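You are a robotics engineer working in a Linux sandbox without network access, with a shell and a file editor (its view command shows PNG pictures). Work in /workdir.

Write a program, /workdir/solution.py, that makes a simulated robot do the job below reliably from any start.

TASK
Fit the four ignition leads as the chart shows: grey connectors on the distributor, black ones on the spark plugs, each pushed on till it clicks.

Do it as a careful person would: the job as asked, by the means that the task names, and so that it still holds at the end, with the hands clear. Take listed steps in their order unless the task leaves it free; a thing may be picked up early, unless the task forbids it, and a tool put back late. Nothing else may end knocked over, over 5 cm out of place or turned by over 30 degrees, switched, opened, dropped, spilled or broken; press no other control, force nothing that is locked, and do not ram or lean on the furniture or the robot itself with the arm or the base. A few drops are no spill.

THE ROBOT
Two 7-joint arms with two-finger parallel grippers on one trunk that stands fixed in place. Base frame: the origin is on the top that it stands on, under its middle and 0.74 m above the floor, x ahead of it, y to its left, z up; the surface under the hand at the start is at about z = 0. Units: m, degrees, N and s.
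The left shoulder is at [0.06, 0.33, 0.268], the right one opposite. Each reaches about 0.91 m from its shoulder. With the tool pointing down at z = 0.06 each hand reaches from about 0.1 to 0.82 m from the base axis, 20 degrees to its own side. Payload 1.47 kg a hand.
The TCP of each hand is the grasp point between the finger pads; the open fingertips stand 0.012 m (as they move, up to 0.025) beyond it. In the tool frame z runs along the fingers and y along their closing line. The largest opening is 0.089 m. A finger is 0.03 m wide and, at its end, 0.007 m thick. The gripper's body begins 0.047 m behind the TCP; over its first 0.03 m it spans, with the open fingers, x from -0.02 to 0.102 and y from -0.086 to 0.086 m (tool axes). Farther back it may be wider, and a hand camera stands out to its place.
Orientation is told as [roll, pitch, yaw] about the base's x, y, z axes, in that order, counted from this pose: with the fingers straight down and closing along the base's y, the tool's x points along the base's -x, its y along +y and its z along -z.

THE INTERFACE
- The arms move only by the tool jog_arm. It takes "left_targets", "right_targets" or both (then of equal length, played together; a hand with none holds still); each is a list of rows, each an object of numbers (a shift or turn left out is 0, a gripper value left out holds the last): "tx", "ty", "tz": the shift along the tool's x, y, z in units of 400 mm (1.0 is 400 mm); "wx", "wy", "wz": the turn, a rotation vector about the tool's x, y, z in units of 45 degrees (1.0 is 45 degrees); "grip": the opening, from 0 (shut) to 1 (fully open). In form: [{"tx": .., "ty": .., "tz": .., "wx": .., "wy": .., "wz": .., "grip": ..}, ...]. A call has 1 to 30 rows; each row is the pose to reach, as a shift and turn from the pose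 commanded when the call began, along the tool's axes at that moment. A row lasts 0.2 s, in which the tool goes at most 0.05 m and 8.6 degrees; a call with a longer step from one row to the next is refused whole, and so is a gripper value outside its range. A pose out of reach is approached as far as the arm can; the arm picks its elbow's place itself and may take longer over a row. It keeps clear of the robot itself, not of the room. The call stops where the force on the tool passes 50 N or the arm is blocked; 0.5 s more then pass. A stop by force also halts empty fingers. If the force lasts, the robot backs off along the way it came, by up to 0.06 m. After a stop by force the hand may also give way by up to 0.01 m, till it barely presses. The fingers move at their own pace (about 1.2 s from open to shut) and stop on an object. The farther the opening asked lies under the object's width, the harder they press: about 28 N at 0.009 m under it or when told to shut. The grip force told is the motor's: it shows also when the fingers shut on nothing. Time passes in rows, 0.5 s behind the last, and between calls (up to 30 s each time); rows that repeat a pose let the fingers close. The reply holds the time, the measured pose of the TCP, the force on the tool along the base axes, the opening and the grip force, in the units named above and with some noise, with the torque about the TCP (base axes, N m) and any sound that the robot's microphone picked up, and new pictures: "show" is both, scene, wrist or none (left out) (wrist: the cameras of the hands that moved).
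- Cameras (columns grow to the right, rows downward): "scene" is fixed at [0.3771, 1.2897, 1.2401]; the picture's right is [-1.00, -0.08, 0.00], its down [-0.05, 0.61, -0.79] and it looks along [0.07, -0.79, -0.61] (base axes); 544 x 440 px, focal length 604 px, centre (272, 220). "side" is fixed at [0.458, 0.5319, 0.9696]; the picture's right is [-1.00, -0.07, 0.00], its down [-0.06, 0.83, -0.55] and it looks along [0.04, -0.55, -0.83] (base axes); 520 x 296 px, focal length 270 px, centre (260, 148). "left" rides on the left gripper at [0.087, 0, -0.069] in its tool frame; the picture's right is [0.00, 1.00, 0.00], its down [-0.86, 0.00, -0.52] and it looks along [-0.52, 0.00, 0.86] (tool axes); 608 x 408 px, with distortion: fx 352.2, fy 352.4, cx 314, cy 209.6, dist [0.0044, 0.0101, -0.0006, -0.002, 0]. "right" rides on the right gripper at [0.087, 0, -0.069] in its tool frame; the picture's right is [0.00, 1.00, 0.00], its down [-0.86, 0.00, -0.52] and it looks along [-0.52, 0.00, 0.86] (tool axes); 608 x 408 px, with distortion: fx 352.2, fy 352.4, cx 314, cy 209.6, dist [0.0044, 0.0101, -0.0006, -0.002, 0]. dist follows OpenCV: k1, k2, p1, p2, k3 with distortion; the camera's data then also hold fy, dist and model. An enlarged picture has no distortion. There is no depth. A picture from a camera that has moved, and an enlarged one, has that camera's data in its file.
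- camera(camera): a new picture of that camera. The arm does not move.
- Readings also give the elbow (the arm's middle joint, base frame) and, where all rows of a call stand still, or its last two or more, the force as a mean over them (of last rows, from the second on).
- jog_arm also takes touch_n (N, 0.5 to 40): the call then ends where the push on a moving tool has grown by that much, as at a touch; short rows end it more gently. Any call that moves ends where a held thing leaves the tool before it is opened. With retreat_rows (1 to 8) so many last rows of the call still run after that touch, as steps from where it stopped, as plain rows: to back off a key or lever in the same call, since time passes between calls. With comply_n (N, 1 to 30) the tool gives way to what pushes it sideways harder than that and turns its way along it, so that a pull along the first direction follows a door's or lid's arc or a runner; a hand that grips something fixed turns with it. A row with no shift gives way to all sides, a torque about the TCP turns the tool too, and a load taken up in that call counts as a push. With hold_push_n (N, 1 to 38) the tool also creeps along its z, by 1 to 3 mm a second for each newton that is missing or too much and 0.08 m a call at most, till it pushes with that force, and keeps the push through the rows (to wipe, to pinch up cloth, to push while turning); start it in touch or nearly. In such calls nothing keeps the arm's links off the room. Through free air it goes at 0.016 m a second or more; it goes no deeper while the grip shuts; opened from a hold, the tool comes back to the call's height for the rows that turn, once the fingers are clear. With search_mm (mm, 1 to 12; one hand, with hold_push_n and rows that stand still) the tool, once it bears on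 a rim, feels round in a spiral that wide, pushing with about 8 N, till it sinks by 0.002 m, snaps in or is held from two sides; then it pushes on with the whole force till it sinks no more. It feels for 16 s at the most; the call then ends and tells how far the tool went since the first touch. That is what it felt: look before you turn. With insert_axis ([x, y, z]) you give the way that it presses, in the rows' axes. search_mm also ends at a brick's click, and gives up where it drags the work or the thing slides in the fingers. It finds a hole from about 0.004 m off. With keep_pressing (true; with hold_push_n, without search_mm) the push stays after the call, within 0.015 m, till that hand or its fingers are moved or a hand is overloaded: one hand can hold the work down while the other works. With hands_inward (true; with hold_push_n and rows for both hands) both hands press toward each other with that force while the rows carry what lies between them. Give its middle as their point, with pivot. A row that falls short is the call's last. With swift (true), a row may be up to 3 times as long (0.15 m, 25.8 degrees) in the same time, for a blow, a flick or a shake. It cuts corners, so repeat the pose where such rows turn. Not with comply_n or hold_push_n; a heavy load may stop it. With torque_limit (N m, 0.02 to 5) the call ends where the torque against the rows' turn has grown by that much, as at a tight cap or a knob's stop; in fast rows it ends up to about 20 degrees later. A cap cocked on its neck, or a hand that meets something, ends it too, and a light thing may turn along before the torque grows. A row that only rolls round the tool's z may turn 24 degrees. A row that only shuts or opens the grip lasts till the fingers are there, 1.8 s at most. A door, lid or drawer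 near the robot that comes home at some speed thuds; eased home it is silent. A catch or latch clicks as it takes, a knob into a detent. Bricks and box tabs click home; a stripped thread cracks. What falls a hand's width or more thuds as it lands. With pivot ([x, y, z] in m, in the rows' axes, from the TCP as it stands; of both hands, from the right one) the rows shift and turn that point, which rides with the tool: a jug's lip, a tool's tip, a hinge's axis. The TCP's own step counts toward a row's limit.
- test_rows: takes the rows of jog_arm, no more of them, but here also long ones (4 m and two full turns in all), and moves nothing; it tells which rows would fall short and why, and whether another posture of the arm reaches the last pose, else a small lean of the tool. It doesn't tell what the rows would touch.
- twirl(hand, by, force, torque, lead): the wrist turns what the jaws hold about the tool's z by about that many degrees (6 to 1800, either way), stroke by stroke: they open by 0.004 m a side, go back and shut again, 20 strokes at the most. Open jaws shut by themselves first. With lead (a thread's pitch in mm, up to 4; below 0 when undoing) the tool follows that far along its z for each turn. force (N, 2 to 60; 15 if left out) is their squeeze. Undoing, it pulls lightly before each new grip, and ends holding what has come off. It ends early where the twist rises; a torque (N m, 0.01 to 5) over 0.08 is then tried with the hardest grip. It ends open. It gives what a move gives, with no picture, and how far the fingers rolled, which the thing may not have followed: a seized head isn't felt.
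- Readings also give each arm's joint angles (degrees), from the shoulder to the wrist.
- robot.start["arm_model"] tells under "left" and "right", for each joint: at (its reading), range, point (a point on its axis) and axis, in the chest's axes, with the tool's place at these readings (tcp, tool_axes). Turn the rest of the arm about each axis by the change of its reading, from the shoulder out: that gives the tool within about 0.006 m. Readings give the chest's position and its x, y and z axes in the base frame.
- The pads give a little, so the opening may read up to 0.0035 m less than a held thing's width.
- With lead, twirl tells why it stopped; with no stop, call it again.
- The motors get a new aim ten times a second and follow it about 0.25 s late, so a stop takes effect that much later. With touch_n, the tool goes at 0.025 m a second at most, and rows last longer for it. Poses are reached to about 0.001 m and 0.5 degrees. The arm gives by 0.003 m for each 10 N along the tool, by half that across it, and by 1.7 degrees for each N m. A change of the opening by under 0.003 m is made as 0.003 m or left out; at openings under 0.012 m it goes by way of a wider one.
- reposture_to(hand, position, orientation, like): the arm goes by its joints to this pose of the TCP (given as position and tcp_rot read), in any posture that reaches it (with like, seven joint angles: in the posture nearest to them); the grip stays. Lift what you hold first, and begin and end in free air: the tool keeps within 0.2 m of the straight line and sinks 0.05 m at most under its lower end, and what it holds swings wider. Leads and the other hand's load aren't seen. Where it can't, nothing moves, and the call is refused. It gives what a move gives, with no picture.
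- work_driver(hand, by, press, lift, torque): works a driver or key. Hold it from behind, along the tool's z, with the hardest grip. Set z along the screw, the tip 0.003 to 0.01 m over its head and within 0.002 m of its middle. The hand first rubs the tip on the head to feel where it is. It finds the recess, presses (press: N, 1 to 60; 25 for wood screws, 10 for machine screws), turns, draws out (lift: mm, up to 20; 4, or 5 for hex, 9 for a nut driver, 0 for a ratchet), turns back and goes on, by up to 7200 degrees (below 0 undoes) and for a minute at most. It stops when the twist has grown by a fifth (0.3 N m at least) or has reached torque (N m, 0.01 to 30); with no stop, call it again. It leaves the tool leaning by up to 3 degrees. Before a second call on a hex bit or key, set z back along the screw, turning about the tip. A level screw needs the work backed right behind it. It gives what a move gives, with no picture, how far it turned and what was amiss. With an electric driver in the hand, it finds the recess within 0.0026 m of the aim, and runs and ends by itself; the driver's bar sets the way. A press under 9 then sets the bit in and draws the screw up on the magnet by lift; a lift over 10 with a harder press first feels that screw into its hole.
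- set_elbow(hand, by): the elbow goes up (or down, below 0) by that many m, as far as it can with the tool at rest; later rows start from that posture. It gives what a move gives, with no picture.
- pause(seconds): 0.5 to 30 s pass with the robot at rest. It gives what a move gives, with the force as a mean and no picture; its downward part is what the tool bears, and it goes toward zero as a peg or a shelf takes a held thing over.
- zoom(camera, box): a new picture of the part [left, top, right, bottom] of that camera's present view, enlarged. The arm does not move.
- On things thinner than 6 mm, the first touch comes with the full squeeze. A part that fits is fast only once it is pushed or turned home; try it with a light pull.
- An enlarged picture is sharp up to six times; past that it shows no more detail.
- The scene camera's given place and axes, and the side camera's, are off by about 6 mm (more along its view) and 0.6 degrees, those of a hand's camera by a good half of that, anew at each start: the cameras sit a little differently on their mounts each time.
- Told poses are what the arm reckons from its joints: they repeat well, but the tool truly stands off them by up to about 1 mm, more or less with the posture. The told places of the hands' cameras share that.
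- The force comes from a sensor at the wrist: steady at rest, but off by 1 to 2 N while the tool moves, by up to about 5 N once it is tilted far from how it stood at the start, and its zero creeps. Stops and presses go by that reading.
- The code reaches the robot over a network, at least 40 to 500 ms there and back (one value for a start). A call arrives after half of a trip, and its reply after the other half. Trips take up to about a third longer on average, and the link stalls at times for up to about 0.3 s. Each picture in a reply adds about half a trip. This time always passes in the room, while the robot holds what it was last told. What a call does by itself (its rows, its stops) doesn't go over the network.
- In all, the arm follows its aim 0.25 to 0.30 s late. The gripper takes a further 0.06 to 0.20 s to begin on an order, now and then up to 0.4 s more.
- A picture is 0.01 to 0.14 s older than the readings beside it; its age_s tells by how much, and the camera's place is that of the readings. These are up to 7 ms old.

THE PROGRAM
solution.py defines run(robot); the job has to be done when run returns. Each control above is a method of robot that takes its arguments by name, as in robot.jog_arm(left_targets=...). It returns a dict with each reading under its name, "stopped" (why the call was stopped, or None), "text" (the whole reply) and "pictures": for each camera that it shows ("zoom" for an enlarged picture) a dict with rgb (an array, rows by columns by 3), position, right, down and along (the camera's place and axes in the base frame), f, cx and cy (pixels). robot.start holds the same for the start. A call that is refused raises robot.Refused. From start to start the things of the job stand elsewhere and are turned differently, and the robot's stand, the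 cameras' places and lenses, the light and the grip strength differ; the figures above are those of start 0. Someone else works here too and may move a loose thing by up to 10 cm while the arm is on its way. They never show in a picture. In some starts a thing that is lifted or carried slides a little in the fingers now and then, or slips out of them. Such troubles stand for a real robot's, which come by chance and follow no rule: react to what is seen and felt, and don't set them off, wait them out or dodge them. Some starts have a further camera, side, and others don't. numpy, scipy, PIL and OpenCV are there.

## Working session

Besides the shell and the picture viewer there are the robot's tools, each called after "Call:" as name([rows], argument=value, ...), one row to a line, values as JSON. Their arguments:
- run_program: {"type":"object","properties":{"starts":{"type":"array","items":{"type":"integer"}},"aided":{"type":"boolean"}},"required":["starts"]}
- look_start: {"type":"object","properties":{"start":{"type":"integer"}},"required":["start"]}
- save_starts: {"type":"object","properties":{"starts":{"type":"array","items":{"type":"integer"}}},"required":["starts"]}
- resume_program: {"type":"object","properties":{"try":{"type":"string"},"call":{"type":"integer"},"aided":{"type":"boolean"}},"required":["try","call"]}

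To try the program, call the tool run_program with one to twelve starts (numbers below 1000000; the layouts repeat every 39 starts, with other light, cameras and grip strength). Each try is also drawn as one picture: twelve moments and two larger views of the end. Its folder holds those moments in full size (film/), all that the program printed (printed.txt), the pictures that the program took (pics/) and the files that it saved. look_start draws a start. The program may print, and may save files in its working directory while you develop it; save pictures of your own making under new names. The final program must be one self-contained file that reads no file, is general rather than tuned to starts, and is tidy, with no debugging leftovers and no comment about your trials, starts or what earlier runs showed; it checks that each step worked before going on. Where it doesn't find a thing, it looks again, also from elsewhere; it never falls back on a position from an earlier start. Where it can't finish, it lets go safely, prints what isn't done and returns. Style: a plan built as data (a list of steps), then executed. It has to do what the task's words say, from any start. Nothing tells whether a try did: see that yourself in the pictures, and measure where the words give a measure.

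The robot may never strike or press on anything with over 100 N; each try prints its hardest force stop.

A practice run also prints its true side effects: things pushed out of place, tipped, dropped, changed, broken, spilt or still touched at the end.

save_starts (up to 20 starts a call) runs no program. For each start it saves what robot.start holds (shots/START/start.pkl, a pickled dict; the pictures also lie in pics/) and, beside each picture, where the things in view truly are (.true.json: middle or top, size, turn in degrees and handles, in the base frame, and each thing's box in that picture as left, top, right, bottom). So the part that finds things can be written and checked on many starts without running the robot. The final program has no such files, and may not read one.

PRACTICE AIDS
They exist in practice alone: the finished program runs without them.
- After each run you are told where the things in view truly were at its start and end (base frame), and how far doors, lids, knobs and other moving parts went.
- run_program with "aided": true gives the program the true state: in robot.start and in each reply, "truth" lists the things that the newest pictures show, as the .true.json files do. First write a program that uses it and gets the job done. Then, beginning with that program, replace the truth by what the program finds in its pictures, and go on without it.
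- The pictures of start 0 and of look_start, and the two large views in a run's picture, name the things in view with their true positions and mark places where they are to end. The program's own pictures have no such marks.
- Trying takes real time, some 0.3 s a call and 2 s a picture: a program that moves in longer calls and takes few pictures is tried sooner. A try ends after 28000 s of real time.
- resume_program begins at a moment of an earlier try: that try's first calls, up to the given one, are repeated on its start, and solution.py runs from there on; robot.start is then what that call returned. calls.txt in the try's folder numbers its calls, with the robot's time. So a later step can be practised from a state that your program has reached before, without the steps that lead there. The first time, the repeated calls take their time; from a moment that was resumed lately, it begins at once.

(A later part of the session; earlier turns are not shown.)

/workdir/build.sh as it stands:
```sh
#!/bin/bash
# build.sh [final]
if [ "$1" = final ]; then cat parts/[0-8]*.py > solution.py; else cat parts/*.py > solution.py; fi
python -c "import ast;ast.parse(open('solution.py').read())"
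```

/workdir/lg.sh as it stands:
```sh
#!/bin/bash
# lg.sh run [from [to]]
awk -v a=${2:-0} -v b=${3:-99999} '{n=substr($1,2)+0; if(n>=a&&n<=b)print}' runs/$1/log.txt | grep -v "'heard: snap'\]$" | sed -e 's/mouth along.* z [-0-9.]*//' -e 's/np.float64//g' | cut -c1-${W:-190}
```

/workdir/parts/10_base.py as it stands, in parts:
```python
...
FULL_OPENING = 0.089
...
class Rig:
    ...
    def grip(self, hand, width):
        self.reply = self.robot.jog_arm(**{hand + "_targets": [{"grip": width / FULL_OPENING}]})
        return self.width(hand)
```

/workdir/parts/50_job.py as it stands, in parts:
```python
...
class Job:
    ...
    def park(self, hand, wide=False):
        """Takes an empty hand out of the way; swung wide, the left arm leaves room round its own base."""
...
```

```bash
    points = spot.centre + np.stack([x, side * (spot.kind.radius + gap), z], -1) @ axes.T
    taken = points[..., 2] > 0.003
    for picture, obstacles in views:
        pixels = picture.project(points[taken])
        taken[taken] = (sample(obstacles, pixels) > 0.5) | ~picture.shows(pixels, 8)
    return gap[taken].min(initial=gaps[-1])
EOF
python - <<'EOF'
import re
p='/workdir/parts/10_base.py'; s=open(p).read()
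s=s.replace("from collections import namedtuple\n","from collections import namedtuple\nfrom itertools import combinations\n"); open(p,'w').write(s)

p='/workdir/parts/30_engine.py'; s=open(p).read()
a=s.index("def hand_shape"); b=s.index("def bench_round")
s=s[:a]+'''def hand_shape(opening):
    """Points all over the hand, in the tool's axes."""
    half = opening / 2
    fingers = [(x, side * (half + y), z) for x in (-0.015, 0.015) for side in (-1, 1)
               for y, z in ((0.007, 0.025), (0.009, 0.01), (0.016, -0.005), (0.025, -0.02), (0.034, -0.037), (0.034, -0.055))]
    boxes = (((-0.038, 0.038), (-0.058, 0.058), (-0.15, -0.065)), ((-0.065, -0.038), (-0.03, 0.03), (-0.15, -0.1)),
             ((0.07, 0.104), (-0.022, 0.022), (-0.095, -0.055)), ((-0.045, 0.045), (-0.045, 0.045), (-0.3, -0.15)))
    return np.vstack([fingers] + [patch(*box, Z)[:, :3] for box in boxes])


def is_clear(engine, poses, opening, margin=0.004):
    """Whether the hand stays above the bench and out of the engine in all these poses."""
    shape = hand_shape(opening)
    points = engine.local(np.vstack([place + shape @ axes.T for place, axes in poses]))[:, None]
    inside = np.all((points > SOLIDS[:, 0] - margin) & (points < SOLIDS[:, 1] + margin), axis=2)
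    return not inside.any() and points[..., 2].min() > -0.002


'''+s[b:]
open(p,'w').write(s)
EOF
cat > parts/50_job.py <<'EOF'


# ---------------------------------------------------------------- the job

KINDS = {"right": GREY, "left": BLACK}  # the connector that each hand fits
HANDS = {GREY: "right", BLACK: "left"}
OTHER = {"right": "left", "left": "right"}
SIDES = {"right": -1, "left": 1}
# How the fingers sit on a thing, the openings that then read, and the depths between which it bears a push.
Grip = namedtuple("Grip", "tilt depth along widths depths")
GRIPS = {GREY: Grip(20, 0.0175, 0.004, (0.0162, 0.0225), (0.016, 0.0238)),
         BLACK: Grip(8, 0.009, 0.003, (0.0142, 0.0195), (0.004, 0.017)),
         CABLE: Grip(0, 0.014, 0, (0.003, 0.0095), None)}
# A way to take a lead up; one that is not `handy` only serves to lay it down in a better place.
Grasp = namedtuple("Grasp", "cost hand spot roll opening handy")
TIPS = {GREY: TOWERS, BLACK: PLUGS}
SEATED = {GREY: 0.0135, BLACK: 0.027}  # how far the mouth goes past the tip of its tower or plug
ROLLS = {("right", GREY, 2): 12, ("left", BLACK, 1): -36, ("left", BLACK, 2): -25, ("left", BLACK, 3): -15}  # of the hand
ASIDES = 0.001 * np.array([(0, 0), (0, 0), (0, -3), (0, 3), (3, 0), (-3, 0), (0, -6), (0, 6)])  # where pushes are tried
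CRUISE = 0.3  # the hands pass over the engine at this height

# Hand poses for the first look round: place, heading, tilt.
LOOKOUTS = [{"left": ((0.42, 0.2, 0.4), 70, 10), "right": ((0.52, -0.22, 0.41), 15, -5)},
            {"left": ((0.42, 0.4, 0.4), 40, 0), "right": ((0.5, -0.05, 0.42), 40, -10)},
            {"left": ((0.5, 0.15, 0.4), 20, -10), "right": ((0.45, -0.4, 0.42), -20, -10)}]
# Close views of the engine: target (n, u, z), heading from n, elevation, roll.
SURVEYS = {"right": [((-0.06, 0, 0.13), 0, 38, 0), ((-0.06, -0.02, 0.13), -35, 42, 0), ((-0.06, 0.02, 0.13), 35, 42, 0)],
           "left": [((-0.06, 0.03, 0.13), 25, 45, -10), ((-0.06, 0.03, 0.12), 55, 42, 0), ((-0.06, 0.03, 0.13), 0, 48, -35)]}
CHECKS = [((-0.05, 0, 0.13), heading, elevation, roll)
          for heading, elevation, roll in ((0, 45, 0), (-30, 45, 0), (30, 45, 0), (-15, 60, 10), (20, 60, -10), (60, 45, 0))]
# The places (n, u, z) round which leads are looked for, and the elevations and rolls from which each is seen.
STATIONS = [(-0.13, 0.32, 0), (-0.1, -0.35, 0), (0.02, 0, 0), (-0.15, 0, 0.12), (-0.3, 0, 0),
            (-0.06, -0.55, 0), (-0.02, 0.45, 0), (-0.3, 0.22, 0)]
SLANTS = [(60, 0), (82, 14), (82, -14)]


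def grip_pose(spot, roll=0.0, side=UP):
    """The tool pose that grips a connector or piece of cable, with the fingers just off the bench if it lies there."""
    grip = GRIPS[spot.kind]
    axes = tool_axes(spot.axis, roll, grip.tilt, side)
    place = spot.centre - axes[:, 2] * grip.depth + spot.axis * grip.along
    half = spot.kind.radius + 0.012
    lowest = min((place + axes @ (x, y, 0.025))[2] for x in (-0.015, 0.015) for y in (-half, half))
    return place + UP * max(0, 0.0008 - lowest), axes


def raised(pose, by):
    return pose[0] + by * UP, pose[1]


def at_least(pose, height):
    return raised(pose, max(0, height - pose[0][2]))


def drawn_back(pose, by):
    return pose[0] - by * pose[1][:, 2], pose[1]


class Job:
    def __init__(self, robot):
        self.robot, self.rig = robot, Rig(robot)
        self.attempt = 0  # how often the present step has failed
        self.rough, self.first_looks = None, []
        self.engines = {}  # each arm reckons its poses a little differently
        self.optics = {"left": (), "right": ()}  # the true mount and the bench's tones for each hand's camera
        self.holds = {}  # what each hand holds, in the tool's axes
        self.fitted = {}  # by kind and number, for each connector that is on: whether it has clicked
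        self.stations, self.tried = list(STATIONS), []  # where to look for leads, and where they were reached for

    # ---- moving and looking

    def look(self, camera):
        return Picture(self.robot.camera(camera=camera)["pictures"][camera], *self.optics.get(camera, ()))

    def check_holds(self):
        """Raises Trouble if the fingers' opening shows that what they held is gone."""
        if self.holds and self.rig.reply["stopped"]:
            self.rig.reply = self.robot.pause(seconds=1.0)
        for hand, hold in list(self.holds.items()):
            width = self.rig.width(hand)
            if width < GRIPS[hold.kind].widths[0] * 0.7:
                self.holds[hand] = Connector(CABLE, 0.015 * Z, N, 0)
                if width < 0.002:
                    del self.holds[hand]
                raise Trouble(f"the {hold.kind.name} slipped out of the {hand} hand")

    def move(self, routes, **options):
        arrived = self.rig.move(routes, **options)
        reason = self.rig.reply["stopped"] or "out of reach"
        self.check_holds()
        if not arrived:
            raise Trouble(f"the {' and '.join(routes)} hand did not get there: {reason}")

    def go(self, hand, *route, **options):
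        self.move({hand: route}, **options)

    def fly(self, hand, pose):
        """Goes through free air by the joints, or in a straight line where that is refused."""
        try:
            self.rig.unwind(hand, *pose)
        except self.robot.Refused:
            self.rig.go(hand, pose)

    def travel(self, hand, pose):
        """Takes an empty hand to a pose by way of the free air over the engine."""
        if self.rig.aim[hand][0][2] < CRUISE:
            self.rig.go(hand, at_least(self.rig.aim[hand], CRUISE))
        self.fly(hand, at_least(pose, CRUISE))
        return self.rig.go(hand, pose, settle=1)

    def park(self, hand, wide=False):
        """Takes an empty hand out of the way; swung wide, the left arm leaves room round its own base."""
        if hand == "right":
            home = self.rough(-0.07, -0.23, 0.33), tool_axes(self.rough.n)
        elif wide:
            home = np.array([-0.03, 0.75, 0.35]), tool_axes(level(100))
        else:
            home = np.array([0.42, 0.42, 0.35]), tool_axes(level(0))
        if hand not in self.holds and not self.rig.is_at(hand, *home):
            self.travel(hand, home)

    def carry(self, hand, centre, axis, roll=0.0):
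        """The tool pose that puts what the hand holds at this place, with its axis this way."""
        hold = self.holds[hand]
        axes = tool_axes(axis, roll) @ tool_axes(hold.axis, side=-UP).T
        return centre - axes @ hold.centre, axes

    def note_hold(self, hand, thing):
        place, axes = self.rig.pose(hand)
        self.holds[hand] = thing._replace(centre=axes.T @ (thing.centre - place) * [1, 0, 1],
                                          axis=unit(axes.T @ thing.axis * [1, 0, 1]))

    def held(self, hand):
        (place, axes), hold = self.rig.pose(hand), self.holds[hand]
        return hold._replace(centre=place + axes @ hold.centre, axis=axes @ hold.axis)

    def close_on(self, hand, spot, opening):
        width = self.rig.grip(hand, 0)
        low, high = GRIPS[spot.kind].widths
        if not low < width < high:
            self.let_go(hand, opening)
            raise Trouble(f"the {hand} fingers stopped at {width * 1000:.0f} mm, which is not the {spot.kind.name}'s width")
        self.note_hold(hand, spot)

    def let_go(self, hand, opening):
        """Opens the fingers and draws them away; a loose lead needs a wide opening, or it twists and wedges in them."""
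        self.holds.pop(hand, None)
        self.rig.grip(hand, opening)
        self.rig.go(hand, drawn_back(self.rig.aim[hand], 0.045), step=0.01, touch_n=6)

    # ---- finding the engine

    def find_engine(self):
        self.rig.move({hand: [at_least(pose, 0.41)] for hand, pose in self.rig.aim.items()})
        for hand, (place, heading, tilt) in LOOKOUTS[self.attempt % len(LOOKOUTS)].items():
            self.fly(hand, (np.array(place), tool_axes(level(heading), 0, tilt)))
        looks = {camera: self.look(camera) for camera in self.robot.start["pictures"]}
        self.first_looks += looks.values()
        self.rough, score = sight_engine(self.first_looks)
        if score < 1.0:
            raise Trouble("the engine was not seen")
        self.park("left")
        self.survey("right", looks["right"], self.rough, 0.02)
        self.rough = self.engines["right"]
        self.survey("left", looks["left"], self.rough, 0.001)

    def views(self, hand, engine, stations, distance=0.26):
        """Pictures from these stations, one at a time."""
        for index, (target, heading, elevation, roll) in enumerate(stations):
            pose = look_pose(engine(target), distance, engine.heading + heading, elevation, roll)
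            if index:
                self.rig.go(hand, pose, settle=2)
            else:
                self.travel(hand, pose)
            yield self.look(hand)

    def survey(self, hand, first_look, rough, doubt):
        """Measures the engine's place and the camera's mount from several sides."""
        pictures = list(self.views(hand, rough, SURVEYS[hand]))
        engine, mount, marks = adjust(pictures + [first_look], rough, doubt)
        self.park(hand)
        if marks < 15:
            raise Trouble(f"the {hand} camera found only {marks} of the engine's marks")
        self.engines[hand], self.optics[hand] = engine, (mount, bench_round(engine, pictures))

    # ---- taking a lead from the bench

    def scan(self, target, reach):
        """Looks down at a place from three sides: the pictures, and the loose connectors near it, grey ones first."""
        heading = (0, -20, 20)[self.attempt % 3]
        distance = 0.41 - np.clip(target[2], 0, 0.1)
        pictures = list(self.views("right", self.rough, [(target, heading, *slant) for slant in SLANTS], distance))
        return pictures, [connector for kind in (GREY, BLACK)
                          for connector in find_connectors(pictures, kind, self.rough(target), reach)
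                          if all(np.linalg.norm(connector.centre - self.seat(*end).centre) > 0.02 for end in self.fitted)]

    def grasps(self, pictures, connector):
        """The ways to grip this connector or its cable with room for the fingers."""
        messes, reds = ([(picture, tone(picture)) for picture in pictures] for tone in (clutter, redness))
        cable = trace_cable(pictures, connector, 0.24)
        spots = [(0, connector)] + [(0.005 * index, Connector(CABLE, cable[index], unit(cable[index + 3] - cable[index - 3]), 1))
                                    for index in range(5, len(cable) - 3, 2)]
        for length, spot in spots:
            for roll in (0, 10, -10) + (30, -30, 60, -60, 90, -90) * int(spot.centre[2] > 0.025):
                axes = grip_pose(spot, roll)[1]
                room, doubt = room_beside(messes, spot, axes), 0
                if room < 0.0105:  # where the bench is not the background, only other cables can be told
                    room, doubt = min(room_beside(reds, spot, axes), 0.012), 7
                if room < 0.0105:
                    continue
                cost = (doubt + 3 * (spot.kind is CABLE) + 15 * length + 50 * max(0, 0.016 - room) + 1 - connector.score
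                        + abs(roll) / 30 + 4 * (1 + axes[2, 2]) + 2 * sum(np.linalg.norm(spot.centre - tried) < 0.025 for tried in self.tried))
                opening = 2 * (spot.kind.radius + min(room - 0.008, 0.007))
                for hand in ["right", "left"][:1 + (self.rough.local(spot.centre)[1] > 0.17)]:
                    handy = connector.kind is KINDS[hand] and length < 0.12
                    yield Grasp(cost + 7 * (hand == "left") + 8 * (not handy), hand, spot, roll, opening, handy)

    def first_feasible(self, grasps, most):
        """The best of these grasps, up to a cost, that keeps off the engine and is in reach; takes those it tests off the list."""
        grasps.sort(key=lambda grasp: grasp.cost)
        while grasps and grasps[0].cost < most:
            grasp = grasps.pop(0)
            pose = grip_pose(grasp.spot, grasp.roll)
            near = drawn_back(pose, 0.06)
            way = [raised(near, by) for by in np.arange(0, 0.25, 0.02)] + [drawn_back(pose, by) for by in (0.04, 0.02)]
            if is_clear(self.rough, way + [pose] * int(grasp.spot.centre[2] < 0.17), grasp.opening):
                self.park(OTHER[grasp.hand], wide=True)
                if grasp.hand == "left":
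                    self.park("left")
                if self.rig.reaches(grasp.hand, at_least(near, 0.22), near, pose):
                    return grasp
        return None

    def choose_grasp(self):
        """Looks over the bench, piece by piece, till it sees a lead that a hand can grip."""
        self.park("left", wide=True)
        self.rig.grip("right", FULL_OPENING)
        grasps, looked_at = [], []
        for station in list(self.stations):
            for connector in self.scan(station, 0.3)[1]:
                if all(np.linalg.norm(connector.centre - place) > 0.07 for place in looked_at):
                    looked_at.append(connector.centre)
                    pictures, connectors = self.scan(self.rough.local(connector.centre), 0.11)
                    grasps += [grasp for connector in connectors for grasp in self.grasps(pictures, connector)]
                    if grasp := self.first_feasible(grasps, 3):
                        return grasp
            if grasp := self.first_feasible(grasps, 7):
                return grasp
            self.stations.append(self.stations.pop(0))
        if grasp := self.first_feasible(grasps, 30):
            return grasp
        raise Trouble("no lead that a hand can grip was seen on the bench")

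    @staticmethod
    def confirm(spot, picture):
        """The thing to grip as a last look from close by shows it."""
        across = np.linalg.svd([UP if abs(spot.axis[2]) < 0.3 else spot.centre - picture.place])[2][[1, 2, 0]]
        if spot.kind is CABLE:
            shifts = np.linspace(-0.004, 0.004, 17)[:, None] * picture.axes[:, 0]
            points = spot.centre + shifts[:, None] + np.linspace(-0.012, 0.012, 7)[:, None] * spot.axis
            fits = sample(redness(picture), picture.project(points)).mean(1)
            spot = spot._replace(centre=spot.centre + np.average(shifts, 0, fits ** 4 + 1e-6), score=fits.max() - 0.2)
        else:
            spot = Matcher(spot.kind, [picture]).refine(spot.centre, spot.axis, 0.002 * across[:2], 0.08 * across[2:])
        if spot.score < 0.45:
            raise Trouble("the lead no longer lies where it was seen")
        return spot

    def pick(self):
        """Lifts a lead off the bench."""
        _, hand, spot, roll, opening, handy = self.choose_grasp()
        self.tried.append(spot.centre)
        self.rig.grip(hand, opening)
        near = drawn_back(grip_pose(spot, roll), 0.06)
        self.travel(hand, raised(near, 0.06))
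        self.go(hand, near, step=0.02, settle=1, touch_n=8)
        spot = self.confirm(spot, self.look(hand))
        pose = grip_pose(spot, roll)
        self.rig.go(hand, drawn_back(pose, 0.02), pose, step=0.003, touch_n=5)
        if (spot.centre - self.rig.pose(hand)[0]) @ pose[1][:, 2] > 0.025:
            self.rig.go(hand, near, step=0.01)
            raise Trouble("the fingers met something on their way down")
        self.close_on(hand, spot, opening)
        self.go(hand, near, raised(near, 0.06), step=0.01, touch_n=15)
        if not handy:
            self.lay_down()

    def bring_over(self, hand, place, axis):
        """Takes a hanging lead to a place on the engine's left, high enough to pass over it."""
        engine = self.rough
        n, u, z = engine.local(self.held(hand).centre)
        route = []
        if u < -0.17:
            n, u, route = -0.1, -0.3, [(-0.15, -0.24, 0.43, engine.heading, 40), (-0.17, 0.15, 0.44, 20, 40)]
        elif u < 0.2:
            route = [(min(n, -0.02), u, 0.43, engine.heading, 40), (-0.05, 0.28, 0.43, 10, 30)]
        if z < 0.28:
            self.rig.go(hand, self.carry(hand, engine(n, u, 0.3), pitched(engine.heading, 30)), step=0.02, touch_n=15)
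            if self.rig.reply["stopped"]:
                self.check_holds()
                raise Trouble("the lead is caught")
        for centre, towards in [(engine(*stop[:3]), pitched(*stop[3:])) for stop in route] + [(place, axis)]:
            self.check_holds()
            pose = self.carry(hand, centre, towards)
            self.rig.go(hand, pose, step=0.02)
            self.check_holds()
            self.fly(hand, pose)

    def lay_down(self):
        """Puts what the hands hold on the bench beside the engine."""
        if len(self.holds) == 2:
            self.let_go("left", FULL_OPENING)
        for hand in list(self.holds):
            self.park(OTHER[hand], wide=True)
            self.bring_over(hand, self.rough(-0.04, 0.29, 0.33), self.rough.n)
            self.rig.go(hand, self.carry(hand, self.rough(-0.04, 0.29, 0.16), self.rough.n, 20 * SIDES[hand]),
                        self.carry(hand, self.rough(-0.13, 0.3, 0.025), self.rough.n), step=0.02, touch_n=5)
            self.let_go(hand, 0.06)

    # ---- taking the other end in the air

    def see_hanging(self, hand, spot, side):
        pictures = []
        for swing in (25, -25, 0):
            axes = tool_axes(pitched(side + swing + 180, 70), 0, 10, level(side + swing))
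            self.rig.go(hand, drawn_back((spot, axes), 0.14), settle=2)
            self.check_holds()
            pictures.append(self.look(hand))
        for connector in find_connectors(pictures[::-1], KINDS[hand], spot, 0.13, 0.09):
            return connector
        raise Trouble(f"the hanging {KINDS[hand].name} was not seen")

    def take(self, hand):
        """Takes this hand's connector while the lead hangs from the other hand."""
        holder, side = OTHER[hand], -10 + 90 * SIDES[hand]
        spot = self.rough(0.01, 0.3, 0.22 if hand == "left" else 0.25)
        self.rig.grip(hand, FULL_OPENING)
        self.park(hand, wide=True)
        self.bring_over(holder, spot - 0.076 * level(-10) - 0.05 * level(side) + 0.183 * UP, pitched(-10, 20))
        self.park(hand)
        self.rig.grip(hand, 0.05)
        connector = self.see_hanging(hand, spot, side)
        if np.linalg.norm(connector.centre - spot) > 0.04:
            place, axes = self.rig.aim[holder]
            self.go(holder, (place + spot - connector.centre, axes), step=0.005, settle=10)
            connector = self.see_hanging(hand, spot, side)
        for swing in (0, -20, 20, -40, 40):
            towards = level(side + swing) + 0.3 * UP
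            pose = grip_pose(connector, 0, towards)
            if is_clear(self.rough, [pose, drawn_back(pose, 0.06)], 0.05) and self.rig.reaches(hand, drawn_back(pose, 0.1), pose):
                break
        else:
            raise Trouble("the hanging connector is out of reach")
        self.go(hand, drawn_back(pose, 0.1), drawn_back(pose, 0.05), step=0.025, settle=2)
        try:
            connector = self.confirm(connector, self.look(hand))
            self.go(hand, grip_pose(connector, 0, towards), step=0.012)
            self.close_on(hand, connector, FULL_OPENING)
        except Trouble:
            self.rig.go(hand, drawn_back(pose, 0.14), step=0.02, touch_n=6)
            raise

    def side_by_side(self):
        """Turns both hands upright, with the lead between them beside the engine."""
        engine = self.rough
        self.move({"right": [self.carry("right", engine(-0.01, 0.12, 0.32), pitched(engine.heading - 15, 15), 10)],
                   "left": [self.carry("left", engine(0.03, 0.28, 0.3), engine.n, -15)]}, step=0.015, swing=4, settle=2)

    def holds_well(self, hand):
        """Looks at how a connector sits in the fingers: whether it sits well enough to be pushed on."""
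        if self.holds[hand].kind is CABLE:
            return False
        now = find_held(self.look(hand), self.held(hand), self.rig.pose(hand)[1][:, 1])
        if now is None:
            return False
        self.note_hold(hand, now)
        hold, grip = self.holds[hand], GRIPS[now.kind]
        tilt = np.degrees(np.arctan2(-hold.axis[2], hold.axis[0]))
        return grip.depths[0] < hold.centre[2] < grip.depths[1] and abs(hold.centre[0] + grip.along) < 0.008 and abs(tilt - grip.tilt) < 12

    def hold_both_ends(self):
        """Ends with the grey connector of a lead in the right hand and its black one in the left."""
        for _ in range(10):
            if not self.holds:
                self.pick()
            elif len(self.holds) == 1:
                self.take(OTHER[next(iter(self.holds))])
            else:
                self.side_by_side()
                poor = next((hand for hand in self.holds if not self.holds_well(hand)), None)
                if not poor:
                    return
                self.let_go(poor, FULL_OPENING)
        raise Trouble("the lead could not be taken by both connectors")

    # ---- pushing a connector on

    def seat(self, kind, number, hand="right", gap=None):
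        """A connector as it sits on its tower or plug, or with its mouth this far before the tip."""
        engine, gap = self.engines[hand], -SEATED[kind] if gap is None else gap
        return Connector(kind, engine(TIPS[kind][number] + (kind.half + gap) * N), engine.n, 1)

    def facing(self, hand, number, gap, aside=(0, 0), pitch=0):
        """The tool pose that holds the hand's connector this far before its tip, and aside by (u, z)."""
        engine, kind = self.engines[hand], self.holds[hand].kind
        centre = self.seat(kind, number, hand, gap).centre + engine.axes @ (0, *aside)
        return self.carry(hand, centre, pitched(engine.heading, pitch), ROLLS.get((hand, kind, number), 0))

    def push(self, hand, number, patient):
        """Pushes the held connector on from where it is, giving way sideways, and notes it as fitted if it is on."""
        kind, outward = self.holds[hand].kind, self.engines[hand].n
        place, wanted = self.rig.aim[hand]
        unloaded, axes, force = self.rig.force(hand), wanted, np.zeros(3)
        for _ in range(50):
            pushing = force @ outward
            place = place - outward * (0.003 if pushing < 12 else 0.002) + 0.0002 * (force - pushing * outward)
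            self.rig.go(hand, (place, axes), settle=2)
            if "snap" in self.rig.reply["text"]:
                self.fitted[kind, number] = True
                break
            stopped = self.rig.reply["stopped"]
            self.check_holds()
            force, (here, lean) = self.rig.force(hand) - unloaded, self.rig.pose(hand)
            to_go = (self.held(hand).centre - self.seat(kind, number, hand).centre) @ outward
            if stopped or force @ outward > 42 or (here - place) @ outward > 0.025:
                if kind is BLACK and to_go < 0.0095:
                    self.fitted[kind, number] = False
                break
            if to_go < -0.01 or force @ outward > 20 and to_go > 0.0105 and not patient:
                break
            axes = Rotation.from_rotvec(0.7 * turn_between(lean, wanted), degrees=True).as_matrix() @ axes
        self.rig.go(hand, self.rig.pose(hand))
        return (kind, number) in self.fitted

    def withdraw(self, hand, number, on):
        """Leaves the tower or plug: without the connector if it is on, else with it."""
        if on or hand not in self.holds or self.holds[hand].kind is CABLE:
            self.let_go(hand, 0.028)
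        else:
            self.rig.go(hand, self.facing(hand, number, 0.016), step=0.004)
        self.rig.go(hand, at_least(self.rig.aim[hand], 0.22), step=0.02, touch_n=6)

    def plug_in(self, hand, number):
        """Pushes the held connector onto its tower or plug, and lets go."""
        name, on = self.holds[hand].kind.name, False
        try:
            for trial, aside in enumerate(ASIDES):
                self.go(hand, self.facing(hand, number, 0.014), step=0.01, settle=1)
                if not self.holds_well(hand):
                    raise Trouble(f"the {name} has shifted in the fingers")
                self.go(hand, self.facing(hand, number, 0.012, aside), self.facing(hand, number, 0.005, aside), step=0.01, settle=2)
                if on := self.push(hand, number, patient=trial in (1, 6, 7)):
                    return
            raise Trouble(f"the {name} did not go on")
        finally:
            self.withdraw(hand, number, on)

    def regrip(self, kind, number):
        """Grips with the right hand a connector that sits on the engine; False if it is not there."""
        self.park("left")
        connector = self.sight(kind, [number])[number]
        if connector:
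            pose = grip_pose(connector, ROLLS.get(("right", kind, number), 0))
            self.rig.grip("right", 0.03)
            self.travel("right", at_least(drawn_back(pose, 0.04), 0.21))
            self.go("right", drawn_back(pose, 0.04), pose, step=0.01, settle=2, touch_n=8)
            self.close_on("right", connector, 0.03)
        return bool(connector)

    def press_home(self, kind, number):
        """Finishes a push with the right arm, which is the stiffer one along the plugs."""
        if not self.regrip(kind, number):
            del self.fitted[kind, number]
            raise Trouble(f"the {kind.name} has come off")
        try:
            self.push("right", number, patient=True)
        finally:
            self.withdraw("right", number, True)
            self.park("right")
        if not self.fitted[kind, number]:
            raise Trouble(f"the {kind.name} did not click")

    def unplug_grey(self, number):
        """Pulls a grey connector off again, so that its lead can be taken up anew."""
        if "left" in self.holds:
            self.go("left", self.waiting(number), step=0.015)
        if self.regrip(GREY, number):
            self.withdraw("right", number, False)
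        del self.fitted[GREY, number]

    def waiting(self, number, rise=0.0):
        """Where the left hand holds the black connector while the grey one goes on."""
        return self.carry("left", self.rough(0.06, TOWERS[number][1] + 0.18, 0.22 + rise), self.rough.n, -20)

    def fit_grey(self, number):
        if self.attempt % 4 == 3:
            self.lay_down()
        self.hold_both_ends()
        above = self.facing("right", number, 0.02, (0, 0.21 - TOWERS[number][2]), 10)
        self.move({"right": [above, self.facing("right", number, 0.022)],
                   "left": [self.waiting(number, 0.03), self.waiting(number)]}, step=0.015)
        self.plug_in("right", number)
        self.park("right")

    def fit_black(self, number):
        if (BLACK, number) not in self.fitted:
            if (GREY, number) in self.fitted and not ("left" in self.holds and self.holds_well("left")):
                self.unplug_grey(number)
            if (GREY, number) not in self.fitted:
                self.fit_grey(number)
            self.go("left", self.facing("left", number, 0.022, (0, 0.04), 5), step=0.015)
            self.plug_in("left", number)
        if not self.fitted[BLACK, number]:
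            self.press_home(BLACK, number)
        self.tried.clear()

    # ---- checking

    def sight(self, kind, numbers):
        """Looks at these towers or plugs: the connector that sits on each, or None."""
        seen = dict.fromkeys(numbers)
        engine, offsets = self.engines["right"], np.arange(-0.003, SEATED[kind], 0.0005)[:, None]
        for picture in self.views("right", engine, CHECKS):
            matcher = Matcher(kind, [picture])
            for number in numbers:
                centres = self.seat(kind, number).centre + offsets * engine.n
                scores = matcher.fine(centres, np.tile(engine.n, (len(centres), 1)))
                if scores.max() > (seen[number].score if seen[number] else 0.45):
                    seen[number] = Connector(kind, centres[np.argmax(scores)], engine.n, scores.max())
            if all(connector and connector.score > 0.7 for connector in seen.values()):
                break
        return seen

    def check(self, kind):
        """Looks whether all four connectors of a kind still sit home, and pushes home any that stands out."""
        self.park("left")
        self.rig.grip("right", FULL_OPENING)
        seen = self.sight(kind, list(TIPS[kind]))
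        self.park("right")
        for number, connector in seen.items():
            if connector is None:
                raise Trouble(f"{kind.name} {number} is not seen in its place")
            if (connector.centre - self.seat(kind, number).centre) @ connector.axis > 0.0035:
                self.fitted[kind, number] = False
                self.press_home(kind, number)

    def stand_clear(self):
        try:
            self.lay_down()
            for hand in OTHER if self.rough else ():
                self.park(hand)
        except (Trouble, self.robot.Refused) as trouble:
            print(f"standing clear: {trouble}")


# The lowest tower comes first, so that no fitted lead is in the fingers' way.
PLAN = [("find the engine", Job.find_engine, ()),
        ("grey connector on tower 4", Job.fit_grey, (4,)), ("black connector on plug 4", Job.fit_black, (4,)),
        ("grey connector on tower 3", Job.fit_grey, (3,)), ("black connector on plug 3", Job.fit_black, (3,)),
        ("grey connector on tower 2", Job.fit_grey, (2,)), ("black connector on plug 2", Job.fit_black, (2,)),
        ("grey connector on tower 1", Job.fit_grey, (1,)), ("black connector on plug 1", Job.fit_black, (1,)),
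        ("check the grey connectors", Job.check, (GREY,)), ("check the black connectors", Job.check, (BLACK,))]
ATTEMPTS = 10


def run(robot):
    job = Job(robot)
    for index, (name, action, arguments) in enumerate(PLAN):
        for job.attempt in range(ATTEMPTS):
            try:
                action(job, *arguments)
                break
            except (Trouble, robot.Refused) as trouble:
                print(f"{name}: {trouble}")
        else:
            job.stand_clear()
            print("Not done:", "; ".join(step[0] for step in PLAN[index:]))
            return
    print("All four leads are fitted.")
EOF
python - <<'EOF'
p='/workdir/parts/90_dev.py'; s=open(p).read()
s=s.replace("fitted=[(k.name,n) for k,n in j.fitted]","fitted={(k.name,n):v for (k,n),v in j.fitted.items()},stations=list(j.stations),tried=list(j.tried)")
s=s.replace("j.fitted={(K[k],n) for k,n in S['snap']['fitted']}","j.fitted={(K[k],n):v for (k,n),v in S['snap']['fitted'].items()}; j.stations=S['snap']['stations']; j.tried=S['snap']['tried']")
s=s.replace("_wrap('first_feasible',lambda j,o,gs:_log('grasp',len(gs),o and (round(o.cost,2),o.hand,o.roll,round(o.opening,4),_err(o.spot))))",
"_wrap('first_feasible',lambda j,o,gs,most:(o or gs) and _log('grasp',most,len(gs),o and (round(float(o.cost),2),o.hand,o.roll,round(float(o.opening),4),o.handy,_err(o.spot)) or round(float(gs[0].cost),1)))\n_wrap('scan',lambda j,o,t,r:_log('scan',np.round(t,2),' | '.join(_err(c).split(' mouth')[0].replace(' connector','') for c in o[1])))")
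s=s.replace("_wrap('measure_hold',lambda j,o,h:_log('inhand',f'moved {o*1000:.1f}',_hs(j,h),_err(j.held(h))))","_wrap('holds_well',lambda j,o,h:_log('inhand',o,_hs(j,h),_err(j.held(h))))")
s=s.replace("for _n in('pick','take','present','side_by_side','plug_in','park','unplug_grey','regrip')","for _n in('pick','take','plug_in','unplug_grey','regrip')")
s=s.replace("_wrap('present',lambda j,o,h,*a:_log('presented'","_wrap('lay_down',lambda j,o:_log('laid down'))\n_wrap('bring_over',lambda j,o,h,*a:_log('presented'")
a=s.index("_push=Job.push"); b=s.index("Job.push=_dev_push")
s=s[:a]+'''_push=Job.push
def _dev_push(j,hand,number,patient):
    go=j.rig.go; L=[]; f0=j.rig.force(hand); kind=j.holds[hand].kind; n=j.engines[hand].n; tip=j.seat(kind,number,hand,0).centre
    def spy(*a,**k):
        o=go(*a,**k); f=j.rig.force(hand)-f0
        if f@n>3 and hand in j.holds: L.append(f"{(tip-j.held(hand).centre)@n*1000:.1f}:{f@n:.0f},{f@j.rough.u:.0f},{f[2]:.0f}")
        return o
    j.rig.go=spy
    try: o=_push(j,hand,number,patient)
    finally: del j.rig.go
    _log('PUSH',hand,number,j.fitted.get((kind,number)),' '.join(L if len(L)<9 else L[:3]+['..']+L[-5:])); return o
'''+s[b:]
s=s.replace("_err(m,tool=None):","_err(m,tool=None):")
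open(p,'w').write(s)
s=open('/workdir/dev.py').read()
s=s.replace("M=Matcher(m.kind,[p],held); q=M.placer(","M=Matcher(m.kind,[p]); q=placer("); open('/workdir/dev.py','w').write(s)
EOF
python --version; ./build.sh && python -m pyflakes solution.py 2>/dev/null | head
```

```text
Python 3.13.15
```

```bash
cd /workdir && python - <<'EOF'
p='/workdir/parts/50_job.py'; s=open(p).read()
s=s.replace("""        self.rig.grip(hand, FULL_OPENING)
        self.park(hand, wide=True)
""","""        self.park(hand, wide=True)
""")
s=s.replace("UP if abs(spot.axis[2]) < 0.3 else","UP if spot.centre[2] < 0.03 else")
open(p,'w').write(s)
EOF
./build.sh
```

```text
(no output)
```

Call:
run_program(starts=[71,65,39], aided=true)

```text
start 71: the program ran to its end; ended at 2035 s after 1097 calls; force stops 0; side effects: none; picture: runs/023_start71/film.png
truly, at the start (base frame, m): red ignition lead middle [0.461, -0.553, 0.005]; short grey connector middle [0.366, -0.595, 0.01], turned 98.0 degrees; long black connector middle [0.348, -0.541, 0.009], turned 98.0 degrees; red ignition lead middle [0.346, -0.45, 0.005]; short grey connector middle [0.247, -0.484, 0.01], turned 93.0 degrees; long black connector middle [0.234, -0.428, 0.009], turned 93.0 degrees; red ignition lead middle [0.296, 0.038, 0.005]; long black connector middle [0.201, 0.098, 0.009], turned 73.0 degrees; red ignition lead middle [0.216, 0.178, 0.005]; short grey connector middle [0.111, 0.178, 0.01], turned 74.0 degrees; long black connector middle [0.117, 0.235, 0.009], turned 75.0 degrees; wiring chart middle [-0.037, -0.629, 0.133], turned 93.0 degrees
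truly, at the end (base frame, m): red ignition lead middle [0.447, -0.247, 0.122]; short grey connector middle [0.371, -0.228, 0.075], turned 88.0 degrees; long black connector middle [0.328, -0.239, 0.149], turned 91.0 degrees; red ignition lead middle [0.446, -0.269, 0.133]; short grey connector middle [0.372, -0.201, 0.103], turned 87.0 degrees; long black connector middle [0.328, -0.32, 0.151], turned 91.0 degrees; red ignition lead middle [0.446, -0.173, 0.123]; short grey connector middle [0.372, -0.172, 0.076], turned -90.0 degrees; long black connector middle [0.328, -0.16, 0.15], turned 91.0 degrees; red ignition lead middle [0.448, -0.129, 0.097]; short grey connector middle [0.371, -0.2, 0.048], turned 90.0 degrees; long black connector middle [0.328, -0.08, 0.15], turned 90.0 degrees
('All four leads are fitted.',) 9

start 65: the program ran to its end; ended at 971 s after 592 calls; force stops 0; side effects: none; picture: runs/023_start65/film.png
truly, at the start (base frame, m): red ignition lead middle [0.674, -0.414, 0.009]; short grey connector middle [0.611, -0.493, 0.01], turned 132.0 degrees; long black connector middle [0.566, -0.458, 0.009], turned 131.0 degrees; red ignition lead middle [0.694, -0.305, 0.005]; short grey connector middle [0.675, -0.407, 0.01], turned 154.0 degrees; long black connector middle [0.62, -0.391, 0.009], turned 154.0 degrees; red ignition lead middle [0.222, 0.035, 0.022]; long black connector middle [0.146, -0.043, 0.01], turned -52.0 degrees; red ignition lead middle [0.272, 0.113, 0.025]; short grey connector middle [0.181, 0.079, 0.016], turned 17.0 degrees; long black connector middle [0.163, 0.095, 0.009], turned -164.0 degrees; wiring chart middle [0.453, -0.597, 0.133], turned 131.0 degrees
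truly, at the end (base frame, m): red ignition lead middle [0.64, -0.081, 0.116]; short grey connector middle [0.565, -0.111, 0.075], turned 135.0 degrees; long black connector middle [0.543, -0.15, 0.149], turned 135.0 degrees; red ignition lead middle [0.65, -0.091, 0.129]; short grey connector middle [0.546, -0.091, 0.104], turned 133.0 degrees; long black connector middle [0.599, -0.206, 0.15], turned 135.0 degrees; red ignition lead middle [0.552, 0.011, 0.099]; short grey connector middle [0.546, -0.091, 0.048], turned 133.0 degrees; long black connector middle [0.43, -0.037, 0.15], turned 135.0 degrees; red ignition lead middle [0.574, -0.007, 0.12]; short grey connector middle [0.526, -0.071, 0.076], turned 132.0 degrees; long black connector middle [0.486, -0.093, 0.15], turned 135.0 degrees; wiring chart middle [0.453, -0.597, 0.133], turned 131.0 degrees
('All four leads are fitted.',) 0

start 39: the program ran to its end; ended at 581 s after 315 calls; force stops 0; side effects: none; picture: runs/023_start39/film.png
truly, at the start (base frame, m): red ignition lead middle [0.746, -0.395, 0.005]; short grey connector middle [0.686, -0.481, 0.01], turned 130.0 degrees; long black connector middle [0.643, -0.444, 0.009], turned 130.0 degrees; red ignition lead middle [0.685, -0.133, 0.005]; short grey connector middle [0.613, -0.209, 0.01], turned 121.0 degrees; long black connector middle [0.576, -0.166, 0.009], turned 121.0 degrees; red ignition lead middle [0.2, 0.055, 0.005]; short grey connector middle [0.195, -0.049, 0.01], turned 159.0 degrees; long black connector middle [0.128, -0.038, 0.009], turned 156.0 degrees; red ignition lead middle [0.198, 0.1, 0.008]; short grey connector middle [0.109, 0.054, 0.011], turned 104.0 degrees; long black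 connector middle [0.09, 0.071, 0.009], turned 117.0 degrees
truly, at the end (base frame, m): red ignition lead middle [0.746, -0.395, 0.005]; short grey connector middle [0.686, -0.481, 0.01], turned 130.0 degrees; long black connector middle [0.643, -0.444, 0.009], turned 130.0 degrees; red ignition lead middle [0.685, -0.133, 0.005]; short grey connector middle [0.613, -0.209, 0.01], turned 121.0 degrees; long black connector middle [0.576, -0.166, 0.009], turned 121.0 degrees; red ignition lead middle [0.275, 0.053, 0.062]; short grey connector middle [0.279, 0.15, 0.013], turned 158.0 degrees; long black connector middle [0.16, 0.036, 0.022], turned 127.0 degrees; red ignition lead middle [0.189, 0.121, 0.025]; short grey connector middle [0.109, 0.064, 0.015], turned 37.0 degrees; long black connector middle [0.084, 0.084, 0.009], turned -165.0 degrees; wiring chart middle [0.543, -0.597, 0.133], turned 141.0 degrees
('Not done:', 'grey connector on tower 4; black connector on plug 4; grey connector on tow 10
```

```bash
cd /workdir; W=230 ./lg.sh 023_start39 | head -70
```

```text
[19 32s] survey right [ 0.505 -0.061  0.   ] 45.11 (array([-0.001,  0.   , -0.   ,  0.006,  0.002, -0.001]), array([ 4.579, -0.213,  0.369], dtype=float32))
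[29 47s] survey left [ 0.504 -0.059  0.   ] 45.1 (array([-0.   ,  0.001, -0.001,  0.004,  0.003, -0.002]), array([ 4.646, -0.204,  0.363], dtype=float32))
[39 62s] scan [-0.13  0.32  0.  ] grey 0.98 at [-0.199  0.361  0.01 ] err 1.1mm 2.3deg | grey 0.93 at [-0.211  0.228  0.01 ] err 0.6mm 0.9deg | grey 0.62 at [-0.193  0.233  0.031] err 27.7mm 1.6deg | grey 0.78 at [-0.187  0.359  0
[47 79s] scan [-0.2   0.36  0.01] grey 1.00 at [-0.197  0.361  0.014] err 3.5mm 7.3deg | grey 0.66 at [-0.19   0.384  0.01 ] err 23.7mm 13.3deg | grey 0.64 at [-0.241  0.287  0.01 ] err 66.2mm 2.9deg | grey 0.69 at [-0.18   0.36  
[48 79s] grasp 3 129 (0.6, 'right', 0, 0.034, True, 'grey connector 0.64 at [-0.241  0.287  0.01 ] err 66.2mm 2.9deg ')
[54 96s] confirm grey connector 0.65 at [-0.24   0.287  0.01 ] err 66.4mm 3.6deg 
[58 106s] let go right
[58 106s] close_on TROUBLE the right fingers stopped at 16 mm, which is not the grey connector's width
[58 106s] pick TROUBLE the right fingers stopped at 16 mm, which is not the grey connector's width
[58 106s] PRINT grey connector on tower 4: the right fingers stopped at 16 mm, which is not the grey connector's width
[67 116s] scan [-0.13  0.32  0.  ] grey 0.96 at [-0.199  0.361  0.01 ] err 1.3mm 2.2deg | grey 0.91 at [-0.211  0.228  0.01 ] err 0.7mm 1.3deg | grey 0.75 at [-0.193  0.358  0.029] err 18.8mm 40.6deg | grey 0.66 at [-0.241  0.287 
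[75 132s] scan [-0.2   0.36  0.01] grey 0.96 at [-0.198  0.361  0.01 ] err 1.1mm 2.2deg | grey 0.63 at [-0.19   0.384  0.01 ] err 24.3mm 11.5deg | grey 0.62 at [-0.241  0.288  0.01 ] err 67.8mm 6.5deg | grey 0.86 at [-0.194  0.359
[76 132s] grasp 3 151 (0.65, 'right', -10, 0.034, True, 'grey connector 0.74 at [-0.187  0.368  0.054] err 45.0mm 22.6deg ')
[82 148s] confirm grey connector 0.66 at [-0.181  0.359  0.05 ] err 42.5mm 22.8deg 
[86 159s] let go right
[86 159s] close_on TROUBLE the right fingers stopped at 0 mm, which is not the grey connector's width
[86 159s] pick TROUBLE the right fingers stopped at 0 mm, which is not the grey connector's width
[86 159s] PRINT grey connector on tower 4: the right fingers stopped at 0 mm, which is not the grey connector's width
[95 170s] scan [-0.13  0.32  0.  ] grey 0.96 at [-0.198  0.361  0.01 ] err 1.3mm 2.2deg | grey 0.94 at [-0.211  0.228  0.01 ] err 0.4mm 0.9deg | grey 0.64 at [-0.19   0.384  0.01 ] err 24.5mm 11.3deg | grey 0.68 at [-0.204  0.232 
[103 187s] scan [-0.2   0.36  0.01] grey 1.00 at [-0.197  0.361  0.014] err 3.6mm 5.8deg | grey 0.69 at [-0.19   0.384  0.01 ] err 23.6mm 13.8deg | grey 0.67 at [-0.241  0.287  0.01 ] err 67.0mm 4.0deg | grey 0.68 at [-0.173  0.36
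[104 187s] grasp 3 131 (2.57, 'right', 0, 0.034, True, 'grey connector 0.67 at [-0.241  0.287  0.01 ] err 67.0mm 4.0deg ')
[110 203s] confirm grey connector 0.54 at [-0.241  0.288  0.01 ] err 67.3mm 6.4deg 
[114 213s] let go right
[114 213s] close_on TROUBLE the right fingers stopped at 16 mm, which is not the grey connector's width
[114 213s] pick TROUBLE the right fingers stopped at 16 mm, which is not the grey connector's width
[114 213s] PRINT grey connector on tower 4: the right fingers stopped at 16 mm, which is not the grey connector's width
[114 213s] laid down
[123 223s] scan [-0.13  0.32  0.  ] grey 0.97 at [-0.198  0.361  0.01 ] err 1.4mm 2.0deg | grey 0.92 at [-0.211  0.228  0.01 ] err 0.4mm 0.7deg | grey 0.71 at [-0.199  0.231  0.024] err 19.3mm 1.1deg | grey 0.77 at [-0.187  0.359 
[131 239s] scan [-0.2   0.36  0.01] grey 1.00 at [-0.197  0.361  0.014] err 3.4mm 7.1deg | grey 0.66 at [-0.189  0.384  0.01 ] err 24.7mm 12.7deg | grey 0.65 at [-0.241  0.287  0.01 ] err 66.7mm 4.8deg | grey 0.73 at [-0.186  0.36
[131 239s] grasp 3 132 3.7
[139 254s] scan [-0.21  0.23  0.01] grey 0.93 at [-0.211  0.228  0.01 ] err 0.6mm 1.4deg | grey 0.64 at [-0.241  0.288  0.01 ] err 67.2mm 6.7deg | grey 0.69 at [-0.202  0.227  0.028] err 20.5mm 28.2deg | black 0.96 at [-0.25   0.2
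[139 254s] grasp 3 295 3.5
[140 254s] grasp 7 292 (3.75, 'right', 0, 0.021, True, 'cable 1.00 at [-0.198  0.302  0.008]')
[146 268s] confirm cable 0.80 at [-0.199  0.303  0.008]
[148 275s] closed right hold [ 0.124 -0.    19.166] pitch 0.1 w 0.0056
[152 291s] presented right [44.4, 1.6, 38.6, 86.0, -20.9, 93.7, 91.4]
[161 305s] see_hanging TROUBLE the hanging black connector was not seen
[161 305s] take TROUBLE the hanging black connector was not seen
[161 305s] PRINT grey connector on tower 4: the hanging black connector was not seen
[166 313s] presented right [44.4, 1.8, 38.6, 85.7, -21.0, 94.0, 91.9]
[175 326s] see_hanging TROUBLE the hanging black connector was not seen
[175 326s] take TROUBLE the hanging black connector was not seen
[175 326s] PRINT grey connector on tower 4: the hanging black connector was not seen
[180 334s] presented right [44.4, 1.8, 38.6, 85.7, -21.0, 94.0, 91.9]
[189 347s] see_hanging TROUBLE the hanging black connector was not seen
[189 347s] take TROUBLE the hanging black connector was not seen
[189 347s] PRINT grey connector on tower 4: the hanging black connector was not seen
[194 356s] presented right [44.4, 1.8, 38.6, 85.7, -21.0, 94.0, 91.9]
[203 369s] see_hanging TROUBLE the hanging black connector was not seen
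[203 369s] take TROUBLE the hanging black connector was not seen
[203 369s] PRINT grey connector on tower 4: the hanging black connector was not seen
[208 378s] presented right [55.9, 3.3, 9.1, 93.1, -0.5, 83.8, 20.0]
[211 396s] let go right
[211 396s] laid down
[220 406s] scan [-0.13  0.32  0.  ] grey 0.94 at [-0.191  0.369  0.017] err 2.2mm 85.3deg | grey 0.89 at [-0.01   0.308  0.014] err 1.8mm 26.6deg | grey 0.76 at [-0.17   0.307  0.028] err 66.1mm 61.3deg | grey 0.65 at [-0.185  0.3
[228 421s] scan [-0.19  0.37  0.02] grey 0.96 at [-0.191  0.368  0.017] err 1.9mm 85.4deg | grey 0.72 at [-0.169  0.307  0.028] err 66.8mm 61.1deg | grey 0.64 at [-0.185  0.397  0.01 ] err 29.7mm 74.3deg | black 0.94 at [-0.176  0
[229 421s] grasp 3 249 (0.29, 'right', 0, 0.034, True, 'grey connector 0.72 at [-0.169  0.307  0.028] err 66.8mm 61.1deg ')
[234 434s] confirm grey connector 0.69 at [-0.17   0.308  0.028] err 65.7mm 60.5deg 
[238 444s] let go right
[238 444s] close_on TROUBLE the right fingers stopped at 16 mm, which is not the grey connector's width
[238 444s] pick TROUBLE the right fingers stopped at 16 mm, which is not the grey connector's width
[238 444s] PRINT grey connector on tower 4: the right fingers stopped at 16 mm, which is not the grey connector's width
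[247 455s] scan [-0.13  0.32  0.  ] grey 0.94 at [-0.19   0.369  0.016] err 2.0mm 84.0deg | grey 0.90 at [-0.011  0.308  0.016] err 3.0mm 26.7deg | grey 0.78 at [-0.169  0.308  0.028] err 65.2mm 60.3deg | grey 0.69 at [-0.185  0.3
[255 470s] scan [-0.19  0.37  0.02] grey 0.96 at [-0.191  0.369  0.016] err 1.7mm 84.8deg | grey 0.76 at [-0.169  0.308  0.027] err 65.6mm 61.2deg | grey 0.66 at [-0.185  0.398  0.01 ] err 30.0mm 74.7deg | grey 0.69 at [-0.18   0.
[256 470s] grasp 3 303 (2.27, 'right', 0, 0.034, True, 'grey connector 0.76 at [-0.169  0.308  0.027] err 65.6mm 61.2deg ')
[261 485s] confirm grey connector 0.74 at [-0.169  0.308  0.027] err 65.0mm 59.3deg 
[265 495s] let go right
[265 495s] close_on TROUBLE the right fingers stopped at 16 mm, which is not the grey connector's width
[265 495s] pick TROUBLE the right fingers stopped at 16 mm, which is not the grey connector's width
[265 495s] PRINT grey connector on tower 4: the right fingers stopped at 16 mm, which is not the grey connector's width
```

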